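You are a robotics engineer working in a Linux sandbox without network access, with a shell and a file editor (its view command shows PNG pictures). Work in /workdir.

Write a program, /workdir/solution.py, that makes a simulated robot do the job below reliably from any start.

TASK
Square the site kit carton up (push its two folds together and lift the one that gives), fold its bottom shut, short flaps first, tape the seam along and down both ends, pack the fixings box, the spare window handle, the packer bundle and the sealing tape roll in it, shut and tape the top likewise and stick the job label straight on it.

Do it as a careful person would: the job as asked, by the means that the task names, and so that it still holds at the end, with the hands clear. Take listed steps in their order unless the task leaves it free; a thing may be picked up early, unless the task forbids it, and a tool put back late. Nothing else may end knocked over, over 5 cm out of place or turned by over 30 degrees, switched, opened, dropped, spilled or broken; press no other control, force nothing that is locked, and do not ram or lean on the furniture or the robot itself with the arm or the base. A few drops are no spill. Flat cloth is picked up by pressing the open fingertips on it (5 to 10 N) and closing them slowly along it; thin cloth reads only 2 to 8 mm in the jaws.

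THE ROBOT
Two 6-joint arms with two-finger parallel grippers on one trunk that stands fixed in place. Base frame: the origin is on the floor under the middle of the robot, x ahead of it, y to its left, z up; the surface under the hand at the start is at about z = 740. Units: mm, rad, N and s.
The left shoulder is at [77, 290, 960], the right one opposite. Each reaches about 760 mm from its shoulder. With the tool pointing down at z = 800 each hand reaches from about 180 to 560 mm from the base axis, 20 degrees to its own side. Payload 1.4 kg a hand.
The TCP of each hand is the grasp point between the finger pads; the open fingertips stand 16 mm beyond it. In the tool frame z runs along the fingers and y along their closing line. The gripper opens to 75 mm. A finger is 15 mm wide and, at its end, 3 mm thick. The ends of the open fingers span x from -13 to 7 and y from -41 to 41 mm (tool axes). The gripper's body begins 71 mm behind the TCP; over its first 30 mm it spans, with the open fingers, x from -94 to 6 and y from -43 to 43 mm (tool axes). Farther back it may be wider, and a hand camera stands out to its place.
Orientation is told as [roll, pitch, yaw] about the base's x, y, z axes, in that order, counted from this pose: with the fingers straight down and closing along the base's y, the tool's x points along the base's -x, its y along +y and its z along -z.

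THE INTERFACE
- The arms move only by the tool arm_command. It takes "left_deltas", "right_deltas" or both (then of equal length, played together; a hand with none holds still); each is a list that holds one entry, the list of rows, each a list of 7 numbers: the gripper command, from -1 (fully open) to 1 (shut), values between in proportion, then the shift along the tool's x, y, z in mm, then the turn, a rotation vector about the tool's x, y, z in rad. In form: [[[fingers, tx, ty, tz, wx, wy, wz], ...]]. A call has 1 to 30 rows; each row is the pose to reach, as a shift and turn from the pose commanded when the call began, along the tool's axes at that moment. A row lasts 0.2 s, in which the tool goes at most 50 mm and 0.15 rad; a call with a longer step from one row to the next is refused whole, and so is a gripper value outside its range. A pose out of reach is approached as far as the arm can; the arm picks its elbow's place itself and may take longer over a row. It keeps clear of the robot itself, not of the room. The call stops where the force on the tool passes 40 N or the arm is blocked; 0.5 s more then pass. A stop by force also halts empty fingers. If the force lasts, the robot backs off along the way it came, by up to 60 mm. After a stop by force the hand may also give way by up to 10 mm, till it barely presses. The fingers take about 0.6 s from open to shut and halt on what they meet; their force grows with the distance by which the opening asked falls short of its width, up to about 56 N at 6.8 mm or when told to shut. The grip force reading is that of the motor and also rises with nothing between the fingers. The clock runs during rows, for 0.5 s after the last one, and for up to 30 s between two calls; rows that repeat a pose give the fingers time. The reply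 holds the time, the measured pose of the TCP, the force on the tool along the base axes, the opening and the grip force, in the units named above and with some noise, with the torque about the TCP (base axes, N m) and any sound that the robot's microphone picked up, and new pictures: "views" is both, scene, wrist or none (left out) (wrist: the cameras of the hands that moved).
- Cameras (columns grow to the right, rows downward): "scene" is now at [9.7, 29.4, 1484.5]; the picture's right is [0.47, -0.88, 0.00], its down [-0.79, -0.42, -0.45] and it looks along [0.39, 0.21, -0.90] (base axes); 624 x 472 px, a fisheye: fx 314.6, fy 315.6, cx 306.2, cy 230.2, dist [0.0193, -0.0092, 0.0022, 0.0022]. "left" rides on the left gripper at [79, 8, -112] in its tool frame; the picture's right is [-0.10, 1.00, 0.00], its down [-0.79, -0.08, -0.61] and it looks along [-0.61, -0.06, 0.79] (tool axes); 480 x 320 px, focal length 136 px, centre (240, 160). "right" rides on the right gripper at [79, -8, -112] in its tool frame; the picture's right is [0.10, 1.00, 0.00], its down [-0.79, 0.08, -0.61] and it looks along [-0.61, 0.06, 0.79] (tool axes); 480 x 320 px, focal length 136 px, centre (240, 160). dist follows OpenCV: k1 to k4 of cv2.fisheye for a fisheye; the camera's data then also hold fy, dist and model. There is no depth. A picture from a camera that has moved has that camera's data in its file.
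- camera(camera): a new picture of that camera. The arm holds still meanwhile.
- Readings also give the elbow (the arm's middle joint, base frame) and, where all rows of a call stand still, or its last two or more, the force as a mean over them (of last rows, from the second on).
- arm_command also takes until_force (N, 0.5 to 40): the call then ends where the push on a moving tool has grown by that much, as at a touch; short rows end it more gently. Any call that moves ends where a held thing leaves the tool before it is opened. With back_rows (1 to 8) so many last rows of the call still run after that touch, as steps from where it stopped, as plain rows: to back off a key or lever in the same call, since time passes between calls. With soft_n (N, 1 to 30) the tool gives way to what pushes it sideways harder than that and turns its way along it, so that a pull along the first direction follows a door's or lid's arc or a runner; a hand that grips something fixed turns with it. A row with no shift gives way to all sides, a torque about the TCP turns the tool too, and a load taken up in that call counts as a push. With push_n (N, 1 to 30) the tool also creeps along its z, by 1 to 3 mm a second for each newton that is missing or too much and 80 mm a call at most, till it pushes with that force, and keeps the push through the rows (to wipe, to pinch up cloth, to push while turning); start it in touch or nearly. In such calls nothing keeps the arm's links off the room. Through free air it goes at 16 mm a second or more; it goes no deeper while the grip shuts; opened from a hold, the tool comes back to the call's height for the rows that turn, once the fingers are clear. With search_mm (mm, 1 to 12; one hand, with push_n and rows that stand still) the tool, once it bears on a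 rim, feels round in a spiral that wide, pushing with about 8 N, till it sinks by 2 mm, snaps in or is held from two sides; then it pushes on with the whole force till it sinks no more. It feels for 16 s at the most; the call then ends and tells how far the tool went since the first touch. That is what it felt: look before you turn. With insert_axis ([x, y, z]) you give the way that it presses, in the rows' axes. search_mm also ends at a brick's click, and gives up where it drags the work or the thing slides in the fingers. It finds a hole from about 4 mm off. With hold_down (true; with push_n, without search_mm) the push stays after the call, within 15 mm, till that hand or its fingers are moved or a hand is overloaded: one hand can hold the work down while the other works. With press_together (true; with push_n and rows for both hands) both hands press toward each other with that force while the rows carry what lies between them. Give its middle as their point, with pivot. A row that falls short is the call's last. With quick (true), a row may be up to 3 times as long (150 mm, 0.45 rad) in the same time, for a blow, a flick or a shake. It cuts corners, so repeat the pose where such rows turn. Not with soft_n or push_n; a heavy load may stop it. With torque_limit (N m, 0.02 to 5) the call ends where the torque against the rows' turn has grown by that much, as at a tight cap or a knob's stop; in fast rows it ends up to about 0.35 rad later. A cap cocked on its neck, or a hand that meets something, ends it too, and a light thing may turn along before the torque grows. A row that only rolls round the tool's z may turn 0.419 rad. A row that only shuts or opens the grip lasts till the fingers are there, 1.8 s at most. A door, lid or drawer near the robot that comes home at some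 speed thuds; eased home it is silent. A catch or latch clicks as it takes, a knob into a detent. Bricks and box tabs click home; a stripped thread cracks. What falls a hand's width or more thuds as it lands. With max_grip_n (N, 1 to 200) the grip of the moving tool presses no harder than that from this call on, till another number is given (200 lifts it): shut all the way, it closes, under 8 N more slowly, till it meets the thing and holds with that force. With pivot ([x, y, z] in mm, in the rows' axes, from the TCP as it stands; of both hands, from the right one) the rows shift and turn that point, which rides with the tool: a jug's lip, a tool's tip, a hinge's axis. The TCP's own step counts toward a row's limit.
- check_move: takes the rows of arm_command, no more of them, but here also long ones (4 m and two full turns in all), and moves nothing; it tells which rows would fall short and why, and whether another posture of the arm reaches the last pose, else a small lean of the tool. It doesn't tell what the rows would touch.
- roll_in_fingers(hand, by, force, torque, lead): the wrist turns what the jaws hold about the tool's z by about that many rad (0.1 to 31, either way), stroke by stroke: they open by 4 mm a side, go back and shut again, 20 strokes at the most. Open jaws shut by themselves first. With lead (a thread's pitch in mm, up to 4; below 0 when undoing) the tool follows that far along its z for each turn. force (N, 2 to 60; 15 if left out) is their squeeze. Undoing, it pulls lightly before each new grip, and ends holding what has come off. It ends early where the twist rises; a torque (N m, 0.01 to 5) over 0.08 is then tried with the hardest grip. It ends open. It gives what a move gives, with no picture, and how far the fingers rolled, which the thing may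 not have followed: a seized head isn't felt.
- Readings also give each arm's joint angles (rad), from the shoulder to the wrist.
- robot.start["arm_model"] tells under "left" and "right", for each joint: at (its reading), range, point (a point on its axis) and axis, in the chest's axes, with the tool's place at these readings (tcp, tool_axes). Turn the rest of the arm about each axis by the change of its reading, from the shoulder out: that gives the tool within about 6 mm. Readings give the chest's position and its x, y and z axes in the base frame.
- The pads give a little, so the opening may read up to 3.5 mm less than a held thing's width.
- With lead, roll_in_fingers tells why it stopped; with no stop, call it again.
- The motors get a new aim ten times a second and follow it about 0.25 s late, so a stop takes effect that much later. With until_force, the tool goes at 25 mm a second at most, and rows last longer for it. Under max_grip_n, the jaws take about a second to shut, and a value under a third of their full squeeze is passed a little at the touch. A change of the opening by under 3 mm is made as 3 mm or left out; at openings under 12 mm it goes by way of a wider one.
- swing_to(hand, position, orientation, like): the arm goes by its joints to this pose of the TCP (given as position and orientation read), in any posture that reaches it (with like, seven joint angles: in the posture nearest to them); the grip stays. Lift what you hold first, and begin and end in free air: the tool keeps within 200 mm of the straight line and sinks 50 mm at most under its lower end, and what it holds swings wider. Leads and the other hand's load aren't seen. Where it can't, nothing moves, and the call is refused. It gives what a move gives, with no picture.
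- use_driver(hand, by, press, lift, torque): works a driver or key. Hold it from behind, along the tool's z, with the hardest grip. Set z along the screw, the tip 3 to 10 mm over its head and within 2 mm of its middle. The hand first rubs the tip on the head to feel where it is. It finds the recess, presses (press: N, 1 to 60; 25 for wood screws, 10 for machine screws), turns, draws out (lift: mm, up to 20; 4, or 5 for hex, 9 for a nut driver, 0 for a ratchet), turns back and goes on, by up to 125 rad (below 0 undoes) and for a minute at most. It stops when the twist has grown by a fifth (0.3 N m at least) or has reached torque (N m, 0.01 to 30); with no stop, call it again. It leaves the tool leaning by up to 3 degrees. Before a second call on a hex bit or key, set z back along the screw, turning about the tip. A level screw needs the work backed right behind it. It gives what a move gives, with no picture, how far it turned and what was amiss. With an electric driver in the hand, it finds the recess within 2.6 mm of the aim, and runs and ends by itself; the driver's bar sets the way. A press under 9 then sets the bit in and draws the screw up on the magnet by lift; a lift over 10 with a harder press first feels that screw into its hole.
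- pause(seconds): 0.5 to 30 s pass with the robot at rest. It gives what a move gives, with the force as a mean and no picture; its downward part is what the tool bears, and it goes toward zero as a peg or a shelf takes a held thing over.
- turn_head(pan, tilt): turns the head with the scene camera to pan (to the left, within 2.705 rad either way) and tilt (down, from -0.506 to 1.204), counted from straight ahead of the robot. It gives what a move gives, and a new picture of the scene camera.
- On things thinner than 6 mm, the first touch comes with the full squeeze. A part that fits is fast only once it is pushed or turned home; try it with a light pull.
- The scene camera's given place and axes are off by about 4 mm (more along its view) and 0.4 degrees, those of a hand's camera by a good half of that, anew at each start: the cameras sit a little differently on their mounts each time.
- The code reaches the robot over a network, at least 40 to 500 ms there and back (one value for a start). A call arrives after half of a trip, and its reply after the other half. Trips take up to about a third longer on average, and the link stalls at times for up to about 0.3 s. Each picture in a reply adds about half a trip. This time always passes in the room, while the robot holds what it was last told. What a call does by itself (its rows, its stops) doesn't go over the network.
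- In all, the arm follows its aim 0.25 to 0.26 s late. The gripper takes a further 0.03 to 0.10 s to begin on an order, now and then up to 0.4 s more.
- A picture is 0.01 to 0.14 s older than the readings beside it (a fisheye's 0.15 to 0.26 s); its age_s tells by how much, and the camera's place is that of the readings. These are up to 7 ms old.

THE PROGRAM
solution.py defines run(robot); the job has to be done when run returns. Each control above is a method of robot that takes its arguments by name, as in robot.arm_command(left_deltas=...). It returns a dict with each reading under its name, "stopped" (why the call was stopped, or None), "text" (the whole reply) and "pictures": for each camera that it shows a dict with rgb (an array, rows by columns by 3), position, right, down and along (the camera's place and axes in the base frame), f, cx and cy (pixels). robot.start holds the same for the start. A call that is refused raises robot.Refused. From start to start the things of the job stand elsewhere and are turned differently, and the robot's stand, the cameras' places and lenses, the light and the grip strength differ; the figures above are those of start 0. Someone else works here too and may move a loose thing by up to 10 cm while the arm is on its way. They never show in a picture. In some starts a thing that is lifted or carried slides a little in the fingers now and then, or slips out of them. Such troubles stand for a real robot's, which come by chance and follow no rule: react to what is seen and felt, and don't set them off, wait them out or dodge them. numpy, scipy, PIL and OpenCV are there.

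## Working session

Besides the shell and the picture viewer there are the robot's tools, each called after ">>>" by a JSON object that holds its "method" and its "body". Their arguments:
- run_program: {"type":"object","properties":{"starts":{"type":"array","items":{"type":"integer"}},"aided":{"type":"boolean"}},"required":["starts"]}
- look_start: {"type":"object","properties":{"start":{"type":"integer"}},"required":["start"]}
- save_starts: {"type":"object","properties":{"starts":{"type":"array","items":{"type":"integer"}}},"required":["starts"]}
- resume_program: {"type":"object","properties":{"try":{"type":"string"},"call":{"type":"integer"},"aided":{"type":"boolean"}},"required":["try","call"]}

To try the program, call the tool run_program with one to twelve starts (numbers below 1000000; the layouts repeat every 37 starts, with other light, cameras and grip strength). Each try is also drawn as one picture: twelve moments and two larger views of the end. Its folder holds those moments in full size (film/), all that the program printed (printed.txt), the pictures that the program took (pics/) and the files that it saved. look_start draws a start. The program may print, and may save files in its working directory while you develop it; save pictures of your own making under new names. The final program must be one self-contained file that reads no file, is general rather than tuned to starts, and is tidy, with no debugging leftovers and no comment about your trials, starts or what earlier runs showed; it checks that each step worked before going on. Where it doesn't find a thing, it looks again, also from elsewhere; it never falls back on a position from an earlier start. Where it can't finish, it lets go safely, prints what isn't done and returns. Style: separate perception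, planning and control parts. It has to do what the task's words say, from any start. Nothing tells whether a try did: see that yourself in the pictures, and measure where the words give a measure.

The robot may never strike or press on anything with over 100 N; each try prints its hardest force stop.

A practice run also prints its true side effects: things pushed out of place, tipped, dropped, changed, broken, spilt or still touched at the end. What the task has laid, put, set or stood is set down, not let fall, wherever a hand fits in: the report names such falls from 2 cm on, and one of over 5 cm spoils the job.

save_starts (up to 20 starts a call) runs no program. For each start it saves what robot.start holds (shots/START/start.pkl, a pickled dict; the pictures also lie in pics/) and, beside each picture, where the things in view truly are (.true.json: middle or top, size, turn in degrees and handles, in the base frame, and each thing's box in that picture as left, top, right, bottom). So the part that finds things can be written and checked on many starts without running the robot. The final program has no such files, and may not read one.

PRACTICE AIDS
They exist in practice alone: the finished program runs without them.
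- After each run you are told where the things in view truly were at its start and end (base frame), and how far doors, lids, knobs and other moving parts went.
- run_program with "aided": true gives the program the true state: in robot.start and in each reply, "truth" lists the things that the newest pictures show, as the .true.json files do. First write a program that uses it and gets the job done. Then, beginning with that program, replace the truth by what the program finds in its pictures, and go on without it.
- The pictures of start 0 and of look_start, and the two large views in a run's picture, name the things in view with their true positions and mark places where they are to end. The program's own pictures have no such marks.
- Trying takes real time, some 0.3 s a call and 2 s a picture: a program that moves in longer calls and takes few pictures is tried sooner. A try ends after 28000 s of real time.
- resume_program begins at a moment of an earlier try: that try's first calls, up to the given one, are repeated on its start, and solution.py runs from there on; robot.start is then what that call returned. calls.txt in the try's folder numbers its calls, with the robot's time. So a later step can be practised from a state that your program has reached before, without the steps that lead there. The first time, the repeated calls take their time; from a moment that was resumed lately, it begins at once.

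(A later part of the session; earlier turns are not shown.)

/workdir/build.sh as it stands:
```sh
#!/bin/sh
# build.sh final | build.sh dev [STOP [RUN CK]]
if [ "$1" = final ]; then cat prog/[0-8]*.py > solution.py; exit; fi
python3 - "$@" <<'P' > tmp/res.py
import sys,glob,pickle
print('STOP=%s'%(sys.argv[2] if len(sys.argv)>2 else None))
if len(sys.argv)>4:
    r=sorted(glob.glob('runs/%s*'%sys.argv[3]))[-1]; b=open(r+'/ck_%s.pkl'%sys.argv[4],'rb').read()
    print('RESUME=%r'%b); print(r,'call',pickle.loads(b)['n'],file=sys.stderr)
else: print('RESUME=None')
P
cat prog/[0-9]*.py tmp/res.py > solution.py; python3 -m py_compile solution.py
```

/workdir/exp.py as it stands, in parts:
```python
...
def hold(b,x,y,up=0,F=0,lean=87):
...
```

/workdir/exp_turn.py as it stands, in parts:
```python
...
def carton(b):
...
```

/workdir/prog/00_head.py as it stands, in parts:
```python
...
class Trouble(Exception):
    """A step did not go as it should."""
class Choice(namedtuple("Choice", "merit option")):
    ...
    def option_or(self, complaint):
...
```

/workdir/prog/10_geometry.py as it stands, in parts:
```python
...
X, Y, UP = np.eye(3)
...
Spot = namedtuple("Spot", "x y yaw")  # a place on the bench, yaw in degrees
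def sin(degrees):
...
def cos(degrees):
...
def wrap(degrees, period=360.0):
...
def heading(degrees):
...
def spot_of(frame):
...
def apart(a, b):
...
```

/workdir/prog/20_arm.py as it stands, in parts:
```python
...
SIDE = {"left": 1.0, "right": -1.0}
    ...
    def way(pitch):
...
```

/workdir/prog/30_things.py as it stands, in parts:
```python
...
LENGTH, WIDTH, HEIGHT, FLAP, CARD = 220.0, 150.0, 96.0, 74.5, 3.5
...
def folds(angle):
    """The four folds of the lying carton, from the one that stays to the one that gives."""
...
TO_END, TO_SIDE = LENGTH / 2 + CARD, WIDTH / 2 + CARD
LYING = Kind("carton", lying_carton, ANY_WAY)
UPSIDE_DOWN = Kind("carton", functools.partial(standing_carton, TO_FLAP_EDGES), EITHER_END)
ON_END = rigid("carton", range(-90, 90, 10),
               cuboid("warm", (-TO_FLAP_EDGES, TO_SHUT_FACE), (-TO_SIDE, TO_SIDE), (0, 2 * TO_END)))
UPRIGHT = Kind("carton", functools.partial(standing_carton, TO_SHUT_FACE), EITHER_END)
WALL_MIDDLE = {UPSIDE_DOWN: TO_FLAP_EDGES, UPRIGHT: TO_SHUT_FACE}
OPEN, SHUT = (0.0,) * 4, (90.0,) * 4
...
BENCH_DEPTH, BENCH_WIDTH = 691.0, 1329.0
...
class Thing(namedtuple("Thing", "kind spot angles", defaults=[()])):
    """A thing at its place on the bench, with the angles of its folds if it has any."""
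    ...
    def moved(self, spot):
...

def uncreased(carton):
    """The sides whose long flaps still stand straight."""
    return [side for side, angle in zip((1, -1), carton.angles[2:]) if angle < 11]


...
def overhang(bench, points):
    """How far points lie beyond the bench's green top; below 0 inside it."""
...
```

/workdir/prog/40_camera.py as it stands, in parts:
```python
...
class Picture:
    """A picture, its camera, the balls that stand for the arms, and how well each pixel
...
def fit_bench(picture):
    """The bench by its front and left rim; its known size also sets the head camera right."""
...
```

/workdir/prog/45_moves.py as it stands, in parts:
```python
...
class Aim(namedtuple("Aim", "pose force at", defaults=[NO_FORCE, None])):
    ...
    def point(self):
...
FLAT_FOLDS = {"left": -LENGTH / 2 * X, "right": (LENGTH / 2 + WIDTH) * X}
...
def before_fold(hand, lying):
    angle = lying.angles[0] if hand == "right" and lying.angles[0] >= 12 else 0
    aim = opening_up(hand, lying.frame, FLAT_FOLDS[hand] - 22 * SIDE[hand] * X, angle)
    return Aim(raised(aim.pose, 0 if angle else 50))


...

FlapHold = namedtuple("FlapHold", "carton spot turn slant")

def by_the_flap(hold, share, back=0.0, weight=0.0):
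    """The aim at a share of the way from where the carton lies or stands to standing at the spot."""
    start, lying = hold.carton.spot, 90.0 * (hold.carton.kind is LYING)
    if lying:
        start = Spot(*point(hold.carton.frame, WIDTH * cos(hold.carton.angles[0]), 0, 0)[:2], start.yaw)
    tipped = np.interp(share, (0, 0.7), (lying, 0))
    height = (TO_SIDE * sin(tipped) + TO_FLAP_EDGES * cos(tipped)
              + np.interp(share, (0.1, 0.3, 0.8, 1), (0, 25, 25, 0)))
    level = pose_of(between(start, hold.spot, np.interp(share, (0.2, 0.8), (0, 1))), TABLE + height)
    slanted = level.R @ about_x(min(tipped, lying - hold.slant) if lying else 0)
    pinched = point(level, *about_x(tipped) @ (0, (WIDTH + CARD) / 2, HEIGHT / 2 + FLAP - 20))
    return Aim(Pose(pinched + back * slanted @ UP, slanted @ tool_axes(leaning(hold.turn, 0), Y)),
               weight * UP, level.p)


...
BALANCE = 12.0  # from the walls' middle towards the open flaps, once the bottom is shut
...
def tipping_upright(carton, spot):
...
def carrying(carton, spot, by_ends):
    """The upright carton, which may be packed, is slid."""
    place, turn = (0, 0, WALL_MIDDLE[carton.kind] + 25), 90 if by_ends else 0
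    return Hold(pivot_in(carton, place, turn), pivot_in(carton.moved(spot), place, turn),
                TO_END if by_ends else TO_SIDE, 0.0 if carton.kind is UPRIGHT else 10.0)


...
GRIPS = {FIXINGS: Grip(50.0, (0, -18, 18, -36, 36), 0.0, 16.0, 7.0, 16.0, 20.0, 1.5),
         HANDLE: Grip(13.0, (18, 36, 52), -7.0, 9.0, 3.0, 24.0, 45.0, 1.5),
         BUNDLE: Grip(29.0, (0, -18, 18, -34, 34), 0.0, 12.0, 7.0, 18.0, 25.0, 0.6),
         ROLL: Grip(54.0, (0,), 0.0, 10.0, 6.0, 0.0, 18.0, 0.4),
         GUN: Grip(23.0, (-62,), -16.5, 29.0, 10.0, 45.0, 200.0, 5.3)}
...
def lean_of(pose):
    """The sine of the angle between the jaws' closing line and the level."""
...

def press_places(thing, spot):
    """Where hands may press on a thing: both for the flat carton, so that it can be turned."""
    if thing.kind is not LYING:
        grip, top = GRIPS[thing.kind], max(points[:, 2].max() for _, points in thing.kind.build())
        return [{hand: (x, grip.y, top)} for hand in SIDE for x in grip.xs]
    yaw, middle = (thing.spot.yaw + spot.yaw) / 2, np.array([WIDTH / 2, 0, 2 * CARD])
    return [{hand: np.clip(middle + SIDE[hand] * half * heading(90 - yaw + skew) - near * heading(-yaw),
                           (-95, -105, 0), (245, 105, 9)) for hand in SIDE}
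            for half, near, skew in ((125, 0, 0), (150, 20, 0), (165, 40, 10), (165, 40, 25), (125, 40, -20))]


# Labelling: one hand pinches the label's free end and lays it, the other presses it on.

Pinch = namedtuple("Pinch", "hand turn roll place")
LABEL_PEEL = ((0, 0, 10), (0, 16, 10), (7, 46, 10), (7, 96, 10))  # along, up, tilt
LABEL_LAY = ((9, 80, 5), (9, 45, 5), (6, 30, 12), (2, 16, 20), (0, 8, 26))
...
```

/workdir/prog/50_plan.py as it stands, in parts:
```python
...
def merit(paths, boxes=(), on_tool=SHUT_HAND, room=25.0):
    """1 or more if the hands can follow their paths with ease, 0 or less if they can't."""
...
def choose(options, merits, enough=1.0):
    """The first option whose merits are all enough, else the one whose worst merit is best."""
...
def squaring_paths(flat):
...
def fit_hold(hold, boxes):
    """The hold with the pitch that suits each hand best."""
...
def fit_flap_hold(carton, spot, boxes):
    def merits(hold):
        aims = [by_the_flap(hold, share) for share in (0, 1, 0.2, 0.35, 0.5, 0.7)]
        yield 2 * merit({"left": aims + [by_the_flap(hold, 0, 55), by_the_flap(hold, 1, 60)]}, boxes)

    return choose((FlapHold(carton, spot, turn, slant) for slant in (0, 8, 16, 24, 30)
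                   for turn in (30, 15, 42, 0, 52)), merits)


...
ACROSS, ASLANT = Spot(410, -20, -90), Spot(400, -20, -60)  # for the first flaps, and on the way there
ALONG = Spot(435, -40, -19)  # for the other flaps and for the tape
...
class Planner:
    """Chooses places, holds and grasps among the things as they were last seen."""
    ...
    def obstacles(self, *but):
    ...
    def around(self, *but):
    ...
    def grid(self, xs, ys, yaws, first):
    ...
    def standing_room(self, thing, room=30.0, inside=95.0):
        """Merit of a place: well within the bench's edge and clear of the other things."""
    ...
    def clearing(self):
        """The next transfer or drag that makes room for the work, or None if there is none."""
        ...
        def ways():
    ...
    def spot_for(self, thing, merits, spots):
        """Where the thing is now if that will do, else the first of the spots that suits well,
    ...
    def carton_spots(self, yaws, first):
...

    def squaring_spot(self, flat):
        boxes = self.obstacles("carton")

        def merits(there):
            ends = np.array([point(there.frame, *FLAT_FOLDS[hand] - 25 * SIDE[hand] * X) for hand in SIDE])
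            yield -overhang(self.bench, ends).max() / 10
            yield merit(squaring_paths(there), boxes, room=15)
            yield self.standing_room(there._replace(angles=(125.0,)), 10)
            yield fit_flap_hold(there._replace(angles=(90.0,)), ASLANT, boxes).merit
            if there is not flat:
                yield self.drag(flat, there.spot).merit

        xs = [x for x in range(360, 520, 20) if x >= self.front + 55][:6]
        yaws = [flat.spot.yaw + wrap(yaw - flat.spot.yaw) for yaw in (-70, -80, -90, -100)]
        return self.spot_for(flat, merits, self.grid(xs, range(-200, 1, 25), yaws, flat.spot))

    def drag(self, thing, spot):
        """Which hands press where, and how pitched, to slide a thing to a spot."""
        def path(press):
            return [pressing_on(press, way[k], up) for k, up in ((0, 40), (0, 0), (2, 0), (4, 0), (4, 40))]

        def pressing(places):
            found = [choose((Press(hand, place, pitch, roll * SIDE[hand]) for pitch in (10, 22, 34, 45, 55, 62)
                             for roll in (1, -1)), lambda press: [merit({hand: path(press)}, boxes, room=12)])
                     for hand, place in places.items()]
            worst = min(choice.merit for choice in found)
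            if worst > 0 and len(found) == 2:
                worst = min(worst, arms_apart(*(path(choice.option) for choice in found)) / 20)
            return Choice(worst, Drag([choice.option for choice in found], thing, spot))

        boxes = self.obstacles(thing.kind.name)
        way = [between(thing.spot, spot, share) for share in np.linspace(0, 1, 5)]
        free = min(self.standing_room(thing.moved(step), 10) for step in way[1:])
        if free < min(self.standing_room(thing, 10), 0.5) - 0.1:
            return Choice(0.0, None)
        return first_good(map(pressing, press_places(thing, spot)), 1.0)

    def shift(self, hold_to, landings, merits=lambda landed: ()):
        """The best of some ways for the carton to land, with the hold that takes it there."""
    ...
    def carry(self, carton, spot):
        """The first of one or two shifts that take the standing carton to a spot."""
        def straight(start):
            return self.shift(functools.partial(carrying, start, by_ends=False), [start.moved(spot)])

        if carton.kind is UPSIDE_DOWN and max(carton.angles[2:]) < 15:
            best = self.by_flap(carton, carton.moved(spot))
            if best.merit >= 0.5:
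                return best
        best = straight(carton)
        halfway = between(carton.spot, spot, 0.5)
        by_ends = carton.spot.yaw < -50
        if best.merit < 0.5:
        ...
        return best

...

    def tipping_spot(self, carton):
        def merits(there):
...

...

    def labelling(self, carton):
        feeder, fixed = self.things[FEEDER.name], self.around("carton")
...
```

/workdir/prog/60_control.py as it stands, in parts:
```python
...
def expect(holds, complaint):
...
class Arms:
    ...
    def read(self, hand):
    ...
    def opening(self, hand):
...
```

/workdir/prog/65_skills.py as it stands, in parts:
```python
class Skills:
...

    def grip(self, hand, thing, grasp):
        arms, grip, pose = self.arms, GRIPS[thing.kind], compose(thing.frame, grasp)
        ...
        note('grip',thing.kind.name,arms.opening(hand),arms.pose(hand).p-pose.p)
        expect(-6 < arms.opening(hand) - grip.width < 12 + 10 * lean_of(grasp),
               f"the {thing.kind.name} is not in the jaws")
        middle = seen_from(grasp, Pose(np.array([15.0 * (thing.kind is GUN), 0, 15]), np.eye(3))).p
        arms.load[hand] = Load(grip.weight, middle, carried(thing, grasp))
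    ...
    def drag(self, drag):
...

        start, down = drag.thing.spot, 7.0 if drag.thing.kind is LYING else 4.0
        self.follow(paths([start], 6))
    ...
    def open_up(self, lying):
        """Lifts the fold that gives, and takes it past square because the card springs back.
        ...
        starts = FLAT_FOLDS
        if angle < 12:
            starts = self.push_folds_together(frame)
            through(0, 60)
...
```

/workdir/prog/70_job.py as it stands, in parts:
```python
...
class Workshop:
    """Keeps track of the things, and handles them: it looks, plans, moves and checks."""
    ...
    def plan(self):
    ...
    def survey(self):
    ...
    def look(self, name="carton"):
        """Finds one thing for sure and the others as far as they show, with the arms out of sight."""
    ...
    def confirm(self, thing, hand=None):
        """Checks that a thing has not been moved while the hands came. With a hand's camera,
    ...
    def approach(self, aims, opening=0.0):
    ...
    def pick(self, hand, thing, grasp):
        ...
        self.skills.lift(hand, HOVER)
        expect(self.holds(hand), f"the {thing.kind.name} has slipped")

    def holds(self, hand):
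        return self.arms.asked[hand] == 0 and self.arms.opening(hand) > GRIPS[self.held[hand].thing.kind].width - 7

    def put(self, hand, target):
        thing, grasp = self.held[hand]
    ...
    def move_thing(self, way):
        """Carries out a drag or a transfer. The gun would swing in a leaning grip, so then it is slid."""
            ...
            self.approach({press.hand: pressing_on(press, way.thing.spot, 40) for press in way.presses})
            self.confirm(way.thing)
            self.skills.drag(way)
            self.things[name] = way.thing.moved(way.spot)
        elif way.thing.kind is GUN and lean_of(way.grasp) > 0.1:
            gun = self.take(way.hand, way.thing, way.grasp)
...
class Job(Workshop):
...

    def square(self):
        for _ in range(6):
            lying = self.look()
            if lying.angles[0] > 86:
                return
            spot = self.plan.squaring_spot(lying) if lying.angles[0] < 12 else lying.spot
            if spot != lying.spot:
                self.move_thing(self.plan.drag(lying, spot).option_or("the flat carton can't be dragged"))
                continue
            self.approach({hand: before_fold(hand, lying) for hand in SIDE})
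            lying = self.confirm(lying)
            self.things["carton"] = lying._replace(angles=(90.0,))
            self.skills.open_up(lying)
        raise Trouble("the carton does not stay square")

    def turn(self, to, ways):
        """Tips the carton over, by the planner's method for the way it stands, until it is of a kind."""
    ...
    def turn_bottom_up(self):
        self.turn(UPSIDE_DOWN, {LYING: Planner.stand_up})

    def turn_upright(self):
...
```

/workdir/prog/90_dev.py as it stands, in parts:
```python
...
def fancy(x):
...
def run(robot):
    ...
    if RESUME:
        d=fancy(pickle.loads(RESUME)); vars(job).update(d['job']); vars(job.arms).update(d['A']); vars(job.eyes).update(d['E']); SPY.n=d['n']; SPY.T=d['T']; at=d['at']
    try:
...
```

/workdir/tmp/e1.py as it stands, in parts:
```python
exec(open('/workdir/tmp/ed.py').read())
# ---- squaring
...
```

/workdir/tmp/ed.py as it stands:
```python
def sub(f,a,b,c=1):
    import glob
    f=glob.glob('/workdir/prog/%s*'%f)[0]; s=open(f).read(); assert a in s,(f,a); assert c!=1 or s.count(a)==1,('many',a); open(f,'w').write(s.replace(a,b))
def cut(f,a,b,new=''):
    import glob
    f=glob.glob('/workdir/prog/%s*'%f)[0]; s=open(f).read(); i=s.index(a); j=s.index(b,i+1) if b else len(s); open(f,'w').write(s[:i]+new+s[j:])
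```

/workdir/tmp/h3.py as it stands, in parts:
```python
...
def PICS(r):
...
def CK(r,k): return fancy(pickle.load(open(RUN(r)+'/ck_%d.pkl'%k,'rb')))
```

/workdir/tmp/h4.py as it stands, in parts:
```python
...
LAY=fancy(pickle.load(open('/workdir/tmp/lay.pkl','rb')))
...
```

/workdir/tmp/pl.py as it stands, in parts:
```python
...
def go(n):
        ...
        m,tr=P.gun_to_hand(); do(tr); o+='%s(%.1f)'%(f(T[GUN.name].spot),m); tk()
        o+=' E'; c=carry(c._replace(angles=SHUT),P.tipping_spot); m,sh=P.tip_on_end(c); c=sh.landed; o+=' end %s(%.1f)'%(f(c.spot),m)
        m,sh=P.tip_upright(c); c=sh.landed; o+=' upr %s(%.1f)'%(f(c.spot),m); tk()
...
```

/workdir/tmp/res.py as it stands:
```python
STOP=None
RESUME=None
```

```bash
cd /workdir && cat > tmp/dp.py <<'E'
exec(open('/workdir/tmp/h4.py').read())
def f(s): return '%3.0f,%4.0f,%3.0f'%tuple(s)
def cleared(n):
    L=LAY[n]; T=dict(L['things']); P=Planner(L['bench'],T)
    for k in range(10):
        tr=P.clearing()
        if not tr: break
        T[tr.thing.kind.name]=tr.thing.moved(tr.spot if isinstance(tr,Drag) else spot_of(tr.target))
    return P,T
def bring(pick):
    def go(P,T,c):
        o=''
        for k in range(4):
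            T['carton']=c; s=pick(P,c)
            if s==c.spot: return o
            m,sh=P.carry(c,s)
            if not sh: raise Trouble('carry'+o)
            c=sh.landed; o+=' %s%.1f'%(type(sh.hold).__name__[0],m)
        raise Trouble('loop'+o)
    return go
def turn(to,ways):
    def go(P,T,c):
        o=''
        for k in range(6):
            T['carton']=c
            if c.kind is to: return o
            m,sh=ways[c.kind](P,c)
            if not sh: raise Trouble('turn'+o)
            c=sh.landed; o+=' %s%.1f'%(type(sh.hold).__name__[0],m)
        raise Trouble('loop'+o)
    return go
def flat(P,T,c):
    T['carton']=c; s=P.squaring_spot(c); return '' if s==c.spot else ' D%.1f'%P.drag(c,s).merit
UPR={UPSIDE_DOWN: Planner.tip_on_end, ON_END: Planner.tip_upright}
CASES=dict(flat=(Thing(LYING,Spot(400,-120,-80),(2.,)),flat),
 tube=(Thing(LYING,Spot(400,-120,-80),(90.,)),turn(UPSIDE_DOWN,{LYING:Planner.stand_up})),
 open=(Thing(UPSIDE_DOWN,ACROSS,OPEN),bring(Planner.folding_spot)),
 short=(Thing(UPSIDE_DOWN,ACROSS,(88,88,0,0)),bring(Planner.taping_spot)),
 long=(Thing(UPSIDE_DOWN,ALONG,(88,88,53,53)),bring(Planner.taping_spot)),
 taped=(Thing(UPSIDE_DOWN,ALONG,SHUT),turn(UPRIGHT,UPR)),
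 end=(Thing(ON_END,Spot(420,-20,-12)),turn(UPRIGHT,UPR)),
 pack=(Thing(UPRIGHT,Spot(405,-20,-20),OPEN),bring(Planner.packing_spot)),
 top=(Thing(UPRIGHT,ALONG,(88,88,53,53)),bring(Planner.taping_spot)))
def job(a):
    n,name=a; P,T=cleared(n); c,go=CASES[name]; o='%d fr%.0f %-6s'%(n,P.front,name); t0=time.process_time()
    for d in range(0,360,45):
        there=c.moved(Spot(max(c.spot.x,P.front+75)+100*cos(d),c.spot.y+100*sin(d),c.spot.yaw+(12 if d%90 else -12))); T['carton']=there
        if P.standing_room(there,5,60)<=0: o+=' |-'; continue
        try: o+=' |'+(go(P,T,there) or 'ok')
        except Trouble as e: o+=' |FAIL@%d %s'%(d,str(e)[:22])
    return o+' t%.0f'%(time.process_time()-t0)
if __name__=='__main__':
    from multiprocessing import Pool
    with Pool(2) as p:
        for o in p.imap(job,[(int(n),k) for k in (sys.argv[2].split(',') if len(sys.argv)>2 else CASES) for n in sys.argv[1].split(',')]): print(o,flush=True)
E
python3 - <<'E'
exec(open('/workdir/tmp/h4.py').read())
print([(n,round(LAY[n]['bench'].spot.x-BENCH_DEPTH/2)) for n in range(37)])
E
time OMP_NUM_THREADS=1 timeout 560 python3 tmp/dp.py 3,2
```

```text
[(0, 259), (1, 207), (2, 258), (3, 313), (4, 257), (5, 222), (6, 308), (7, 314), (8, 265), (9, 263), (10, 313), (11, 363), (12, 265), (13, 367), (14, 209), (15, 367), (16, 264), (17, 368), (18, 259), (19, 212), (20, 218), (21, 215), (22, 309), (23, 260), (24, 267), (25, 260), (26, 212), (27, 258), (28, 261), (29, 268), (30, 311), (31, 220), (32, 315), (33, 365), (34, 317), (35, 210), (36, 315)]
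3 fr313 flat   | D3.8 | D3.5 |ok | D3.8 |- |- |- |- t1
2 fr258 flat   |- | D3.8 | D3.9 | D3.9 |- | D3.8 |ok | D2.0 t3
3 fr313 tube   | F2.4 | F1.5 | F1.2 |- |- |- | F1.2 | F1.8 t0
2 fr258 tube   |- | F1.5 | F1.2 |FAIL@135 no place is found to s |FAIL@180 no place is found to s |FAIL@225 no place is found to s | F1.2 | F1.8 t19
3 fr313 open   |FAIL@0 no place suits the car | F2.1 |ok |- |- |- |ok |FAIL@315 no place suits the car t19
2 fr258 open   |- | F2.1 |- | F4.9 | F4.9 |ok |ok |FAIL@315 no place suits the car t6
3 fr313 short  | H1.2 F5.2 | F2.1 | H1.2 F5.1 |- |- |- | H1.2 F7.5 | H1.2 F7.6 t1
2 fr258 short  |- | F2.1 |- | F4.7 | F1.1 | F8.0 | H1.3 F7.4 | H1.1 F7.4 t1
3 fr313 long   | H1.2 | H1.2 | H1.2 | H1.2 |- | H1.2 | H1.2 | H1.2 t1
2 fr258 long   |- |- | H1.3 | H1.3 | H1.3 |ok | H1.3 | H1.3 t0
3 fr313 taped  | H2.0 H1.1 H1.2 | H1.1 H1.2 | H1.7 H1.1 H1.2 | H1.2 H0.9 H1.2 |- | H1.5 H1.1 H1.2 | H1.5 H1.1 H1.2 | H1.1 H1.2 t2
2 fr258 taped  |- |- | H1.3 H1.0 H1.1 | H1.7 H1.0 H1.1 | H1.5 H1.2 H1.3 | H2.1 H1.5 H1.5 | H1.8 H1.0 H1.0 | H1.5 H1.5 t3
3 fr313 end    | H1.2 | H1.1 | H1.2 |- |- |- | H1.1 | H1.2 t0
2 fr258 end    |- | H1.1 |- |FAIL@135 turn |- | H1.0 | H1.1 | H1.8 t1
3 fr313 pack   | H0.9 | H0.9 |ok |- |- |- | H0.9 | H0.9 t25
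2 fr258 pack   |- |- |- |ok | H1.1 |ok | H1.0 | H1.0 t13
3 fr313 top    | H1.1 | H1.5 | H1.5 | H1.5 |- | H1.3 | H1.5 | H1.5 t0
2 fr258 top    |- |- | H1.2 | H1.2 | H1.1 | H1.2 | H1.2 | H1.2 t1
real	1m0.455s
user	1m52.091s
sys	0m0.078s
```

```bash
cd /workdir && cat > tmp/e2.py <<'E'
exec(open('/workdir/tmp/ed.py').read())
sub('45','namedtuple("FlapHold", "carton spot turn slant")','namedtuple("FlapHold", "carton spot side turn slant")')
sub('45','(0, (WIDTH + CARD) / 2, HEIGHT / 2 + FLAP - 20))','(0, hold.side * (WIDTH + CARD) / 2, HEIGHT / 2 + FLAP - 20))')
sub('50','''    return choose((FlapHold(carton, spot, turn, slant) for slant in (0, 8, 16, 24, 30)
                   for turn in (30, 15, 42, 0, 52)), merits)
''','''    ways = [(1, slant) for slant in (0, 8, 16, 24, 30)] if carton.kind is LYING else [(1, 0), (-1, 0)]
    return choose((FlapHold(carton, spot, side, turn, slant) for side, slant in ways
                   for turn in (30, 15, 42, 0, 52)), merits)
''')
sub('45','''    place, turn = (0, 0, WALL_MIDDLE[carton.kind] + 25), 90 if by_ends else 0
''','''    place = (-BALANCE, 0, TO_END + 30) if carton.kind is ON_END else (0, 0, WALL_MIDDLE[carton.kind] + 25)
    turn = 90 if by_ends else 0
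''')
sub('50','by_ends = carton.spot.yaw < -50','by_ends = carton.spot.yaw < -50 and carton.kind is not ON_END')
cut('50','    def tipping_spot','    def labelling(self','''    def tipping_spot(self, carton, tipping):
        def merits(there):
            yield self.standing_room(there)
            yield fit_hold(tipping(there, there.spot), self.around("carton")).merit

        return self.spot_for(carton, merits, self.carton_spots((-12, 0), carton.spot))

    def tip_on_end(self, carton):
        def onward(on_end):
            yield fit_hold(tipping_upright(on_end, on_end.spot), self.around("carton")).merit

        spot = self.tipping_spot(carton, tipping_on_end)
        if spot != carton.spot:
            return self.carry(carton, spot)
        spots = self.carton_spots((-12, 0), Spot(420, carton.spot.y / 2, -12))[:90]
        return self.shift(functools.partial(tipping_on_end, carton), (Thing(ON_END, spot) for spot in spots), onward)

    def tip_upright(self, carton):
        spots = self.carton_spots((-20, -10, 0), Spot(400, carton.spot.y, -20))[:90]
        best = self.shift(functools.partial(tipping_upright, carton), (Thing(UPRIGHT, spot, OPEN) for spot in spots))
        return best if best.merit > 0.25 else self.carry(carton, self.tipping_spot(carton, tipping_upright))

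''')
cut('45','def press_places','# Labelling','''def press_places(thing, spot):
    """Where hands may press on a thing: both on the lying carton, so that it can be turned."""
    if thing.kind is not LYING:
        grip, top = GRIPS[thing.kind], max(points[:, 2].max() for _, points in thing.kind.build())
        return [{hand: (x, grip.y, top)} for hand in SIDE for x in grip.xs]
    if not is_flat(thing):
        middle = np.mean(folds(thing.angles[0])[1::2], axis=0) + CARD * UP
        return [{hand: middle - SIDE[hand] * half * X for hand in SIDE} for half in (85, 65)]
    yaw, middle = (thing.spot.yaw + spot.yaw) / 2, np.array([WIDTH / 2, 0, 2 * CARD])
    return [{hand: np.clip(middle + SIDE[hand] * half * heading(90 - yaw + skew) - nearer * heading(-yaw),
                           (-95, -105, 0), (245, 105, 9)) for hand in SIDE}
            for half, nearer, skew in ((125, 0, 0), (150, 20, 0), (165, 40, 10), (165, 40, 25), (125, 40, -20))]


''')
sub('30','''def uncreased(carton):''','''def is_flat(thing):
    return thing.kind is LYING and thing.angles[0] < 12


def is_square(carton):
    return carton.kind is not LYING or carton.angles[0] > 86


def uncreased(carton):''')
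sub('45','''    angle = lying.angles[0] if hand == "right" and lying.angles[0] >= 12 else 0
''','''    angle = 0 if hand == "left" or is_flat(lying) else lying.angles[0]
''')
sub('65','7.0 if drag.thing.kind is LYING else 4.0','7.0 if is_flat(drag.thing) else 4.0')
sub('65','''        if angle < 12:
            starts''','''        if is_flat(lying):
            starts''')
cut('50','    def squaring_spot','    def drag(self','''    def squaring_spot(self, lying):
        """Where the carton can be squared, if it isn't yet, and then stood up."""
        def merits(there):
            if not is_square(there):
                ends = np.array([point(there.frame, *FLAT_FOLDS[hand] - 25 * SIDE[hand] * X) for hand in SIDE])
                yield -overhang(self.bench, ends).max() / 10
                yield merit(squaring_paths(there), boxes, room=15)
                yield self.standing_room(there._replace(angles=(125.0,)), 10)
            yield fit_flap_hold(there._replace(angles=(90.0,)), ASLANT, boxes).merit * (1 + 2 * is_square(there))
            if there is not lying:
                yield self.drag(lying, there.spot).merit

        boxes = self.obstacles("carton")
        xs = [x for x in range(360, 520, 20) if x >= self.front + 55][:6]
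        yaws = [lying.spot.yaw + wrap(yaw - lying.spot.yaw) for yaw in (-70, -80, -90, -100)]
        return self.spot_for(lying, merits, self.grid(xs, range(-200, 1, 25), yaws, lying.spot))

''')
cut('70','    def square(self','    def turn(self','''    def square(self):
        for _ in range(7):
            lying = self.look()
            spot = self.plan.squaring_spot(lying) if lying.kind is LYING else lying.spot
            if spot != lying.spot:
                self.move_thing(self.plan.drag(lying, spot).option_or("the carton can't be dragged"))
            elif is_square(lying):
                return
            else:
                self.approach({hand: before_fold(hand, lying) for hand in SIDE})
                self.confirm(lying)
                self.things["carton"], self.maybe = lying._replace(angles=(90.0,)), [lying]
                self.skills.open_up(lying)
        raise Trouble("the carton does not stay square")

''')
sub('70','''        self.turn(UPSIDE_DOWN, {LYING: Planner.stand_up})
''','''        self.square()
        self.turn(UPSIDE_DOWN, {LYING: Planner.stand_up})
''')
sub('70','''            self.confirm(way.thing)
            self.skills.drag(way)
            self.things[name] = way.thing.moved(way.spot)
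''','''            self.confirm(way.thing)
            self.things[name] = way.thing.moved(way.spot)
            self.skills.drag(way)
''')
E
python3 tmp/e2.py && ./build.sh dev && python3 - <<'E'
s=open('/workdir/tmp/dp.py').read()
s=s.replace("turn(UPSIDE_DOWN,{LYING:Planner.stand_up})),","tube),\n half=(Thing(LYING,Spot(400,-120,-80),(40.,)),flat),").replace("UPR={","def tube(P,T,c):\n    o=flat(P,T,c); return o+turn(UPSIDE_DOWN,{LYING:Planner.stand_up})(P,T,c.moved(P.squaring_spot(c)))\nUPR={")
open('/workdir/tmp/dp.py','w').write(s)
E
time OMP_NUM_THREADS=1 timeout 560 python3 tmp/dp.py 1,2,13 tube,half,open,end
```

```text
1 fr207 tube   | F2.4 | F1.5 | F1.2 | D1.1 F1.0 | D1.4 F1.5 | D2.9 F0.5 | F1.2 | F1.8 t20
2 fr258 tube   |- | F1.5 | F1.2 | D1.1 F0.9 | D1.4 F1.5 | D2.9 F0.5 | F1.2 | F1.8 t18
13 fr367 tube   | F1.8 | F2.5 | F2.4 |- |- |- | F2.4 | F2.8 t1
1 fr207 half   | D2.0 |- |ok | D1.0 | D1.3 | D1.3 |- |- t4
2 fr258 half   |- | D1.8 | D1.6 | D1.0 |- | D3.7 |ok | D3.0 t4
13 fr367 half   | D2.7 | D1.8 |ok |- |- |- |- |- t0
1 fr207 open   | F1.5 |- | F2.9 |ok |ok |ok |ok | F6.4 t0
2 fr258 open   |- | F2.1 |- | F4.9 | F4.9 |ok |ok | F6.4 t0
13 fr367 open   | F1.3 | F3.8 | F2.2 |- |- |- |ok | F2.6 t0
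1 fr207 end    | H1.2 | H1.0 | H1.1 | H1.4 H1.1 | H1.2 | H1.0 | H1.1 | H1.8 t1
2 fr258 end    |- | H1.1 |- | H1.3 H1.5 |- | H1.0 | H1.1 | H1.8 t1
13 fr367 end    | H1.2 | H1.2 | H1.2 |- |- |- | H0.9 | H1.2 t1
real	0m32.299s
user	1m3.454s
sys	0m0.112s
```

```bash
cd /workdir && cat > tmp/e3.py <<'E'
exec(open('/workdir/tmp/ed.py').read())
sub('65','''        expect(-6 < arms.opening(hand) - grip.width < 12 + 10 * lean_of(grasp),
               f"the {thing.kind.name} is not in the jaws")
''','''        expect(self.holds(hand) and arms.opening(hand) < grip.width + 12 + 10 * lean_of(grasp),
               f"the {thing.kind.name} is not in the jaws")
''')
sub('65','''    def grip(self''','''    def holds(self, hand):
        return self.arms.asked[hand] == 0 and self.arms.opening(hand) > 9

    def grip(self''')
cut('70','    def holds(self','    def put(self')
sub('70','self.holds(hand)','self.skills.holds(hand)',0)
sub('90',"at=d['at']","at=d['at']; job.eyes.bench=job.bench")
E
python3 tmp/e3.py && ./build.sh dev && cat tmp/h2.py | head -40; ls tmp/*.py | tr '\n' ' '
```

```text
import pickle, sys, glob, json, time
from PIL import Image
for f in sorted(glob.glob('/workdir/prog/[0-8]*.py')): exec(compile(open(f).read(),f,'exec'))
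np.set_printoptions(precision=2, suppress=True, linewidth=160)
def LOG(r): return pickle.load(open(sorted(glob.glob('/workdir/runs/%s*'%r))[-1]+'/log.pkl','rb'))
def save(ims,cols,name='/workdir/tmp/m.png'):
    H=max(i.shape[0] for i in ims); W=max(i.shape[1] for i in ims); ims=[np.pad(i,((0,H-i.shape[0]),(0,W-i.shape[1]),(0,0))) for i in ims]
    while len(ims)%cols: ims.append(ims[0]*0)
    Image.fromarray(np.vstack([np.hstack(ims[i:i+cols]) for i in range(0,len(ims),cols)])).save(name)
def text(im,s,y=12): cv2.putText(im,s,(2,y),0,.42,(255,0,255),1); return im
def rect(pic,c,yaw,z,w,h,mm=0.5,cam=None,grid=20):
    cam=cam or Camera.of(pic); u,v=np.meshgrid(np.arange(-w/2,w/2,mm),-np.arange(-h/2,h/2,mm))
    P=np.array([c[0],c[1],z])+u[...,None]*heading(yaw)+v[...,None]*heading(yaw+90); uv=cam.project(P).astype(np.float32)
    im=cv2.remap(pic['rgb'],uv[...,0],uv[...,1],cv2.INTER_CUBIC)
    if grid:
        for x in np.arange(-400,401,grid):
            for y in np.arange(-400,401,grid): cv2.circle(im,(int((x+w/2)/mm),int((h/2-y)/mm)),1 if x or y else 2,(0,0,255),-1)
    return im
def TR(e): return {t['name'].replace('site kit carton ',''):t for t in e['truth']}
def balls_of(last):
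    B=[]
    for h in SIDE:
        R=Rotation.from_euler('xyz',last[h+'_orientation']).as_matrix()@TOOL_DOWN
        B.append(arm_balls(h,inverse(h,Pose(np.array(last[h+'_position']),R)),hand_balls(last[h+'_opening'])))
    return np.vstack(B)
def PIC(e):
    cam=Camera.of(e['pic']); B=balls_of(e['last']); B=B[np.linalg.norm(B[:,:3]-cam.pose.p,axis=1)>B[:,3]+40]
    return Picture(e['pic']['rgb'],cam,B)
KINDS={'fixings box':FIXINGS,'spare window handle':HANDLE,'packer bundle':BUNDLE,'sealing tape roll':ROLL,'red tape gun':GUN,'job label':FEEDER,'leaflet':LEAFLET}
def true_things(T):
    o={}
    for n,k in KINDS.items():
        if n in T: t=T[n]; o[k.name]=Thing(k,Spot(*t['centre'][:2],t['yaw']+(90 if k in(FEEDER,LEAFLET) else 0)))
    if 'inside' in T: t=T['inside']; p=np.array(t['top'])+42*heading(t['yaw']+90); o['carton']=Thing(LYING,Spot(p[0],p[1],t['yaw']),(2.,))
    return o
def draw(pic,things,S=2,box=None):
    im=cv2.resize(np.clip(pic.rgb,0,255).astype(np.uint8),None,fx=S,fy=S,interpolation=cv2.INTER_CUBIC)
    for t in things:
        so=t.solids(); o=Outline(pic,so,solids_of([u for u in things if u is not t and u.kind is not BENCH]))
        if not len(o.solid): continue
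tmp/95_base.py tmp/a.py tmp/b.py tmp/body.py tmp/body2.py tmp/calib.py tmp/col.py tmp/dp.py tmp/e.py tmp/e1.py tmp/e2.py tmp/e3.py tmp/ed.py tmp/err.py tmp/err2.py tmp/ev.py tmp/exp_err.py tmp/f.py tmp/fh.py tmp/fixlay.py tmp/g1.py tmp/h2.py tmp/h3.py tmp/h4.py tmp/h5.py tmp/hd.py tmp/mklay.py tmp/mv.py tmp/p1.py tmp/p2.py tmp/p3.py tmp/p4.py tmp/p5.py tmp/pl.py tmp/probe.py tmp/q.py tmp/res.py tmp/s1.py tmp/s2.py tmp/s3.py tmp/sf.py tmp/sq.py tmp/t.py tmp/tr.py tmp/v.py tmp/z.py 
```

```bash
cd /workdir && time OMP_NUM_THREADS=1 timeout 570 python3 tmp/pl.py > tmp/pl.out; grep -c . tmp/pl.out; grep "FAIL\|!!\|LEFT" tmp/pl.out | cut -c1-330
```

```text
37
 0 fr259 F 486,-178,-76 w(0/0) p(0/0) s(0/0) drag 460,-175,-80(1.8 [(22, 1.0), (10, -1.0)]) up 405, -20,-90(1.5 52/16) T >F420, -40,-19(5.3) t(0/0)484,-575, 42(1.3) E FAIL TypeError("Planner.tipping_spot() missing 1 required positional argument: 'tipping'") t 1 0 0 0 0
 1 fr207 F 480, -70,-103 f(0/0) w(0/0) p(0/0) s(0/0) drag 400, -75,-100(3.8 [(10, 1.0), (10, -1.0)]) up 405, -20,-90(1.4 52/24) T >F375,-160,-24(5.3) t(0/0)507,-525, 48(1.8) E FAIL TypeError("Planner.tipping_spot() missing 1 required positional argument: 'tipping'") t 1 0 0 4 0
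 2 fr258 F 486,-290,-106 f(0/0) w(0/0) pR(17/9) s(0/0) drag 420,-200,-100(3.6 [(45, 1.0), (10, -1.0)]) up 405, -20,-90(2.0 52/24) T >F420, -40,-19(5.3) t(0/0)433,-625, 34(2.1) E FAIL TypeError("Planner.tipping_spot() missing 1 required positional argument: 'tipping'") t 1 0 0 0 0
 3 fr313 F 455, -35,-91 f(0/0) p(15/0) up 403, -20,-90(1.2 52/16) T >F418, -40,-19(5.6) t(0/0)488,-550, 45(2.1) E FAIL TypeError("Planner.tipping_spot() missing 1 required positional argument: 'tipping'") t 0 0 0 0 0
 4 fr257 F 527,-119,-83 f(0/0) w(0/0) p(15/0) drag 440,-125,-80(2.5 [(22, 1.0), (10, -1.0)]) up 405, -20,-90(2.4 52/24) T >F420, -40,-19(5.3) t(0/0)407,-650, 30(2.2) E FAIL TypeError("Planner.tipping_spot() missing 1 required positional argument: 'tipping'") t 1 0 0 0 0
 5 fr222 F 382,-248,-77 f(0/0) p(0/0) s(0/0) wR(15/0) w(0/0) drag 380,-200,-80(3.0 [(22, 1.0), (10, -1.0)]) up 405, -20,-90(1.3 52/30) T >F390,-120,-24(5.3) t(15/0)421,-650, 31(2.3) E FAIL TypeError("Planner.tipping_spot() missing 1 required positional argument: 'tipping'") t 4 0 0 2 0
 6 fr308 F 555,-196,-104 w(32/12) p(0/0) s(0/0) drag 440,-200,-100(2.5 [(34, 1.0), (10, -1.0)]) up 413, -20,-90(2.6 52/24) T >F413, -40,-19(4.1) t(15/0)508,-550, 46(1.5) E FAIL TypeError("Planner.tipping_spot() missing 1 required positional argument: 'tipping'") t 1 1 0 0 0
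 7 fr314 F 444,-242, 26 f(8/8) p(0/0) s(0/0) w(28/24) w(0/0) drag 440,-200,-80(2.1 [(45, 1.0), (10, -1.0)]) up 404, -20,-90(1.9 52/24) T >F419, -40,-19(5.5) t(30/0)464,-625, 36(1.5) E FAIL TypeError("Planner.tipping_spot() missing 1 required positional argument: 'tipping'") t 3 0 0 0 0
 8 fr265 F 401,-276,-67 f(15/0) w(15/0) p(18/18) s(0/0) !!0.5 drag 360,-150,-90(3.7 [(34, 1.0), (10, -1.0)]) up 375,   0,-80(0.5 30/30) T >F360,-160,-19(7.1) !!0.5 t(23/22)414,-675, 28(1.6) E FAIL TypeError("Planner.tipping_spot() missing 1 required positional argument: 'tipping'") t 1 4 2 4 0
 9 fr263 F 540,-182,-129 f(0/0) p(0/0) wR(45/0) w(0/0) drag 400,-175,-90(3.7 [(34, 1.0), (10, -1.0)]) up 375, -20,-90(1.1 42/24) T >F420, -40,-19(4.4) t(15/0)462,-625, 36(1.0) E FAIL TypeError("Planner.tipping_spot() missing 1 required positional argument: 'tipping'") t 2 1 0 0 0
10 fr313 F 488,-148,-85 f(0/0) w(0/0) p(30/0) s(0/0) drag 480,-100,-80(3.4 [(22, 1.0), (10, -1.0)]) up 417, -20,-90(1.9 52/16) T >F417, -40,-19(3.4) t(0/0)487,-575, 42(1.0) E FAIL TypeError("Planner.tipping_spot() missing 1 required positional argument: 'tipping'") t 1 1 0 0 0
11 fr363 F 516,-266,-66 f(30/0) w(0/0) p(0/0) s(15/0) drag 480,-200,-90(2.8 [(45, 1.0), (10, -1.0)]) up 437, -20,-80(2.2 52/16) T >F422,-100,-19(5.8) !!0.5 t(19/11)462,-625, 36(0.9) E FAIL TypeError("Planner.tipping_spot() missing 1 required positional argument: 'tipping'") t 1 0 0 4 0
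12 fr265 F 463,-284,-80 f(0/0) p(0/0) s(0/0) w(15/0) w(0/0) drag 440,-200,-80(3.6 [(45, 1.0), (10, -1.0)]) up 405, -20,-90(1.9 52/24) T >F390,-100,-14(5.3) t(0/0)440,-650, 32(1.2) E FAIL TypeError("Planner.tipping_spot() missing 1 required positional argument: 'tipping'") t 3 0 0 1 0
13 fr367 F 474, -98,-60 f(15/0) w(19/12) p(0/0) drag 480, -75,-80(1.7 [(10, 1.0), (10, -1.0)]) up 441, -20,-80(1.8 52/16) T >F426,  20,-24(5.2) !!0.5 t(30/0)491,-575, 42(1.8) E FAIL TypeError("Planner.tipping_spot() missing 1 required positional argument: 'tipping'") t 1 0 0 4 0
14 fr209 F 392,-209,-88 f(0/0) w(45/0) s(0/0) up 390, -20,-90(1.3 42/30) T >F405, -60,-19(2.1) t(0/0)408,-650, 30(2.1) E FAIL TypeError("Planner.tipping_spot() missing 1 required positional argument: 'tipping'") t 1 0 0 0 0
15 fr367 F 524,-206,-98 f(30/0) w(12/12) p(0/0) s(0/0) drag 500,-175,-90(3.0 [(34, 1.0), (10, -1.0)]) up 441, -20,-80(2.5 52/16) T >F426,   0,-24(5.2) !!0.5 t(37/22)441,-650, 32(2.1) E FAIL TypeError("Planner.tipping_spot() missing 1 required positional argument: 'tipping'") t 1 0 0 4 0
16 fr264 F 446,-276,-68 f(0/0) w(0/0) p(0/0) s(0/0) drag 440,-200,-80(2.2 [(34, 1.0), (10, -1.0)]) up 405, -20,-90(1.9 52/24) T >F420, -40,-19(5.3) t(15/0)464,-625, 36(1.5) E FAIL TypeError("Planner.tipping_spot() missing 1 required positional argument: 'tipping'") t 1 0 0 0 0
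17 fr368 F 536,-121,-89 f(0/0) w(30/0) s(45/0) DRAGl p(30/0) up 443, -20,-80(1.3 52/8) T >F428,   0,-24(4.9) !!0.5 t(15/0)493,-575, 43(1.0) E FAIL TypeError("Planner.tipping_spot() missing 1 required positional argument: 'tipping'") t 2 0 0 4 0
18 fr259 F 397,-164,-91 f(0/0) w(0/0) p(0/0) s(0/0) up 405, -20,-90(1.0 52/24) T >F420, -40,-19(5.3) t(0/0)409,-650, 30(2.0) E FAIL TypeError("Planner.tipping_spot() missing 1 required positional argument: 'tipping'") t 1 0 0 0 0
19 fr212 F 478,-128,-83 f(0/0) p(0/0) s(0/0) drag 400, -75,-80(3.8 [(22, 1.0), (10, -1.0)]) up 405, -20,-90(1.8 52/30) T >F420, -40,-24(5.3) t(0/0)412,-650, 30(2.0) E FAIL TypeError("Planner.tipping_spot() missing 1 required positional argument: 'tipping'") t 1 1 0 0 0
20 fr218 F 430,-151,-91 f(0/0) w(0/0) p(0/0) drag 420,-150,-70(1.4 [(10, 1.0), (10, -1.0)]) up 390, -20,-90(1.3 42/24) T >F420, -40,-19(2.1) t(0/0)393,-675, 27(1.8) E FAIL TypeError("Planner.tipping_spot() missing 1 required positional argument: 'tipping'") t 1 0 0 0 0
21 fr215 F 423, -63,-80 f(0/0) p(0/0) w(24/24) w(0/0) up 405, -20,-90(1.7 52/24) T >F420, -40,-19(5.3) t(0/0)489,-550, 45(2.0) E FAIL TypeError("Planner.tipping_spot() missing 1 required positional argument: 'tipping'") t 3 0 0 0 0
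22 fr309 F 444,-271,-71 f(0/0) p(0/0) s(0/0) wR(15/0) w(0/0) drag 440,-200,-80(2.6 [(34, 1.0), (10, -1.0)]) up 413, -20,-90(1.9 52/24) T >F413, -40,-19(4.1) t(34/34)383,-700, 24(1.1) E FAIL TypeError("Planner.tipping_spot() missing 1 required positional argument: 'tipping'") t 3 0 0 0 0
23 fr260 F 426,-237,-99 f(0/0) w(30/0) p(0/0) s(0/0) up 405, -20,-90(2.1 52/24) T >F420, -80,-19(5.3) t(30/0)459,-625, 36(1.9) E FAIL TypeError("Planner.tipping_spot() missing 1 required positional argument: 'tipping'") t 1 0 0 0 0
24 fr267 F 509,-179,-79 f(0/0) w(15/0) s(0/0) drag 460,-175,-80(3.7 [(34, 1.0), (10, -1.0)]) up 405, -20,-90(1.5 52/16) T >F420, -40,-19(5.3) t(15/0)491,-575, 42(1.7) E FAIL TypeError("Planner.tipping_spot() missing 1 required positional argument: 'tipping'") t 1 0 0 0 0
25 fr260 F 430,-225,-90 f(0/0) w(32/12) p(0/0) s(0/0) up 405, -20,-90(2.1 52/24) T >F420, -80,-19(5.3) t(0/0)435,-625, 34(2.0) E FAIL TypeError("Planner.tipping_spot() missing 1 required positional argument: 'tipping'") t 1 0 0 0 0
26 fr212 F 351,-251,-87 f(0/0) wR(32/12) p(0/0) s(0/0) drag 380,-200,-90(3.7 [(22, 1.0), (10, -1.0)]) up 405, -20,-90(1.3 52/30) T >F405,-100,-24(5.3) t(30/0)412,-675, 28(1.9) E FAIL TypeError("Planner.tipping_spot() missing 1 required positional argument: 'tipping'") t 1 0 0 1 0
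27 fr258 F 430,-275,-90 f(0/0) wR(0/0) p(15/0) s(0/0) up 405, -20,-90(1.1 52/24) T >F390,-100,-14(5.3) t(30/0)407,-675, 28(2.2) E FAIL TypeError("Planner.tipping_spot() missing 1 required positional argument: 'tipping'") t 1 0 0 1 0
28 fr261 F 464,-211,-128 f(0/0) w(30/0) p(0/0) s(0/0) drag 400,-175,-80(1.7 [(22, 1.0), (10, -1.0)]) up 405, -20,-90(1.8 52/30) T >F405,-100,-24(5.3) t(0/0)435,-625, 34(2.0) E FAIL TypeError("Planner.tipping_spot() missing 1 required positional argument: 'tipping'") t 1 1 0 1 0
29 fr268 F 410,-272,-107 f(8/8) w(0/0) p(0/0) s(0/0) drag 380,-200,-90(3.7 [(34, 1.0), (10, -1.0)]) up 405, -20,-90(1.3 52/30) T >F375,-120,-14(5.3) t(0/0)442,-625, 35(1.7) E FAIL TypeError("Planner.tipping_spot() missing 1 required positional argument: 'tipping'") t 1 1 0 2 0
30 fr311 F 546, -92,-116 f(0/0) p(0/0) s(0/0) w(0/0) w(0/0) drag 480,-100,-90(3.7 [(22, 1.0), (10, -1.0)]) up 415, -20,-90(2.1 52/16) T >F415, -40,-19(3.8) t(30/0)460,-625, 36(1.8) E FAIL TypeError("Planner.tipping_spot() missing 1 required positional argument: 'tipping'") t 3 0 0 0 0
31 fr220 F 391,-267,  6 f(0/0) w(0/0) s(0/0) !!0.5 drag 360, -50,-90(1.9 [(22, 1.0), (10, -1.0)]) up 375,   0,-80(0.5 30/30) T >F405,-120,-19(1.6) t(0/0)494,-550, 45(1.8) E FAIL TypeError("Planner.tipping_spot() missing 1 required positional argument: 'tipping'") t 1 4 3 1 0
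32 fr315 F 483,-272,-90 f(0/0) w(45/0) pR(46/9) s(0/0) drag 460,-200,-90(3.6 [(45, 1.0), (10, -1.0)]) up 404, -20,-90(1.8 52/16) T >F419, -40,-19(5.5) t(45/0)414,-675, 28(1.7) E FAIL TypeError("Planner.tipping_spot() missing 1 required positional argument: 'tipping'") t 1 0 0 0 0
33 fr365 F 557,-251,-122 f(0/0) p(15/0) s(0/0) wR(45/0) w(0/0) drag 480,-200,-90(2.1 [(45, 1.0), (10, -1.0)]) up 439, -20,-80(2.2 52/16) T >F424,  20,-24(5.5) !!0.5 t(46/11)439,-650, 32(2.7) E FAIL TypeError("Planner.tipping_spot() missing 1 required positional argument: 'tipping'") t 3 0 0 4 0
34 fr317 F 517,-207,-98 f(8/8) p(0/0) s(30/0) w(0/0) w(0/0) drag 440,-200,-90(3.3 [(34, 1.0), (10, -1.0)]) up 407, -20,-90(2.4 52/24) T >F422, -60,-19(5.1) t(45/0)442,-650, 33(1.3) E FAIL TypeError("Planner.tipping_spot() missing 1 required positional argument: 'tipping'") t 3 0 0 0 0
35 fr210 F 472,-230,-84 f(0/0) w(15/0) p(0/0) s(0/0) drag 420,-175,-80(3.6 [(34, 1.0), (10, -1.0)]) up 405, -20,-90(1.6 52/24) T >F405, -60,-19(5.3) t(0/0)384,-675, 26(2.1) E FAIL TypeError("Planner.tipping_spot() missing 1 required positional argument: 'tipping'") t 1 0 0 0 0
36 fr315 F 430, -73,-75 f(0/0) w(19/12) s(0/0) up 404, -20,-90(2.1 52/24) T >F389,-120,-24(5.5) t(0/0)489,-550, 45(2.0) E FAIL TypeError("Planner.tipping_spot() missing 1 required positional argument: 'tipping'") t 1 0 0 3 0
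real	1m15.054s
user	2m25.509s
sys	0m0.098s
```

```bash
cd /workdir && sed -i 's/c=carry(c._replace(angles=SHUT),P.tipping_spot)/c=carry(c._replace(angles=SHUT),lambda c:P.tipping_spot(c,tipping_on_end))/' tmp/pl.py && time OMP_NUM_THREADS=1 timeout 570 python3 tmp/pl.py > tmp/pl.out; grep -c . tmp/pl.out; grep "FAIL\|LEFT" tmp/pl.out | sed 's/^\(..\).*\(.\{120\}\)$/\1 \2/' | head; grep -o "!![0-9.]*" tmp/pl.out | sort | uniq -c
```

```text
37
      2 !!0.3
      1 !!0.4
     11 !!0.5
real	3m45.784s
user	7m18.674s
sys	0m0.088s
```

```bash
cd /workdir && cat > tmp/sv.py <<'E'
# survey offline on the first head pictures of earlier runs, against the checkpoint
exec(open('/workdir/tmp/h3.py').read())
class E:
    def __init__(s,e): s.e=e; s.bench=None
    def head(s,pan=None): return Picture(s.e['rgb'],fancy(s.e['camera']),s.e['balls'],s.e['tint'],s.bench)
    def find_bench(s): s.bench,fit=fit_bench(s.head()); return s.bench
class A:
    def swing(s,*a): pass
for r in sorted(glob.glob('/workdir/runs/07[57]_start*')):
    r=r.split('/')[-1]
    try: e=[e for e in PICS(r)[:3] if e['cam']=='scene'][1]; ck=CK(r,0)['job']['things']
    except Exception as x: continue
    w=Workshop.__new__(Workshop); w.arms=A(); w.eyes=E(e); w.things={}; w.survey()
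    print(r,' '.join('%.0f/%.0f'%(apart(t.spot,ck[k].spot),wrap(t.spot.yaw-ck[k].spot.yaw)) for k,t in w.things.items()))
E
OMP_NUM_THREADS=1 python3 tmp/sv.py 2>&1 | tail -20
```

```text
075_start148 11/0 0/-0 0/-0 0/0 0/-1 0/-0 0/-0 0/0
075_start150 1/0 0/-0 0/0 0/-1 0/0 0/0 0/-0 0/0
075_start157 0/0 0/0 0/-0 0/-0 0/0 0/0 0/0 0/0
075_start171 4/0 0/-0 0/-0 0/0 0/-0 0/0 0/-0 0/0
077_start185 3/0 0/-0 0/-0 0/0 0/1 0/0 0/0 0/-0
077_start186 1/0 0/-0 0/0 0/-0 0/0 0/0 0/0 0/0
077_start187 0/0 0/0 0/-0 0/-0 0/-0 0/-0 0/0 0/-0
077_start192 1/0 0/-0 0/-0 0/0 0/-0 0/-0 0/-0 0/-0
077_start193 0/0 0/-0 0/-0 0/0 0/-0 0/-0 0/-0 0/0
077_start196 3/0 0/0 0/0 0/0 0/-0 0/0 0/0 0/0
077_start202 1/0 0/-0 0/0 0/0 0/-0 1/-0 0/-0 0/-0
077_start207 1/0 0/0 0/-0 0/0 0/0 0/-0 0/-0 0/0
077_start208 0/0 0/0 0/0 0/0 0/-0 0/0 0/0 0/0
077_start211 2/0 0/0 0/-0 0/-0 0/0 0/-0 0/0 0/0
077_start216 0/0 0/-0 0/-0 0/0 0/0 0/-0 0/-0 0/0
077_start218 1/0 0/0 0/-0 0/0 0/-0 1/0 0/0 0/-0
```

```bash
cd /workdir && ./build.sh dev
```

```text
(no output)
```

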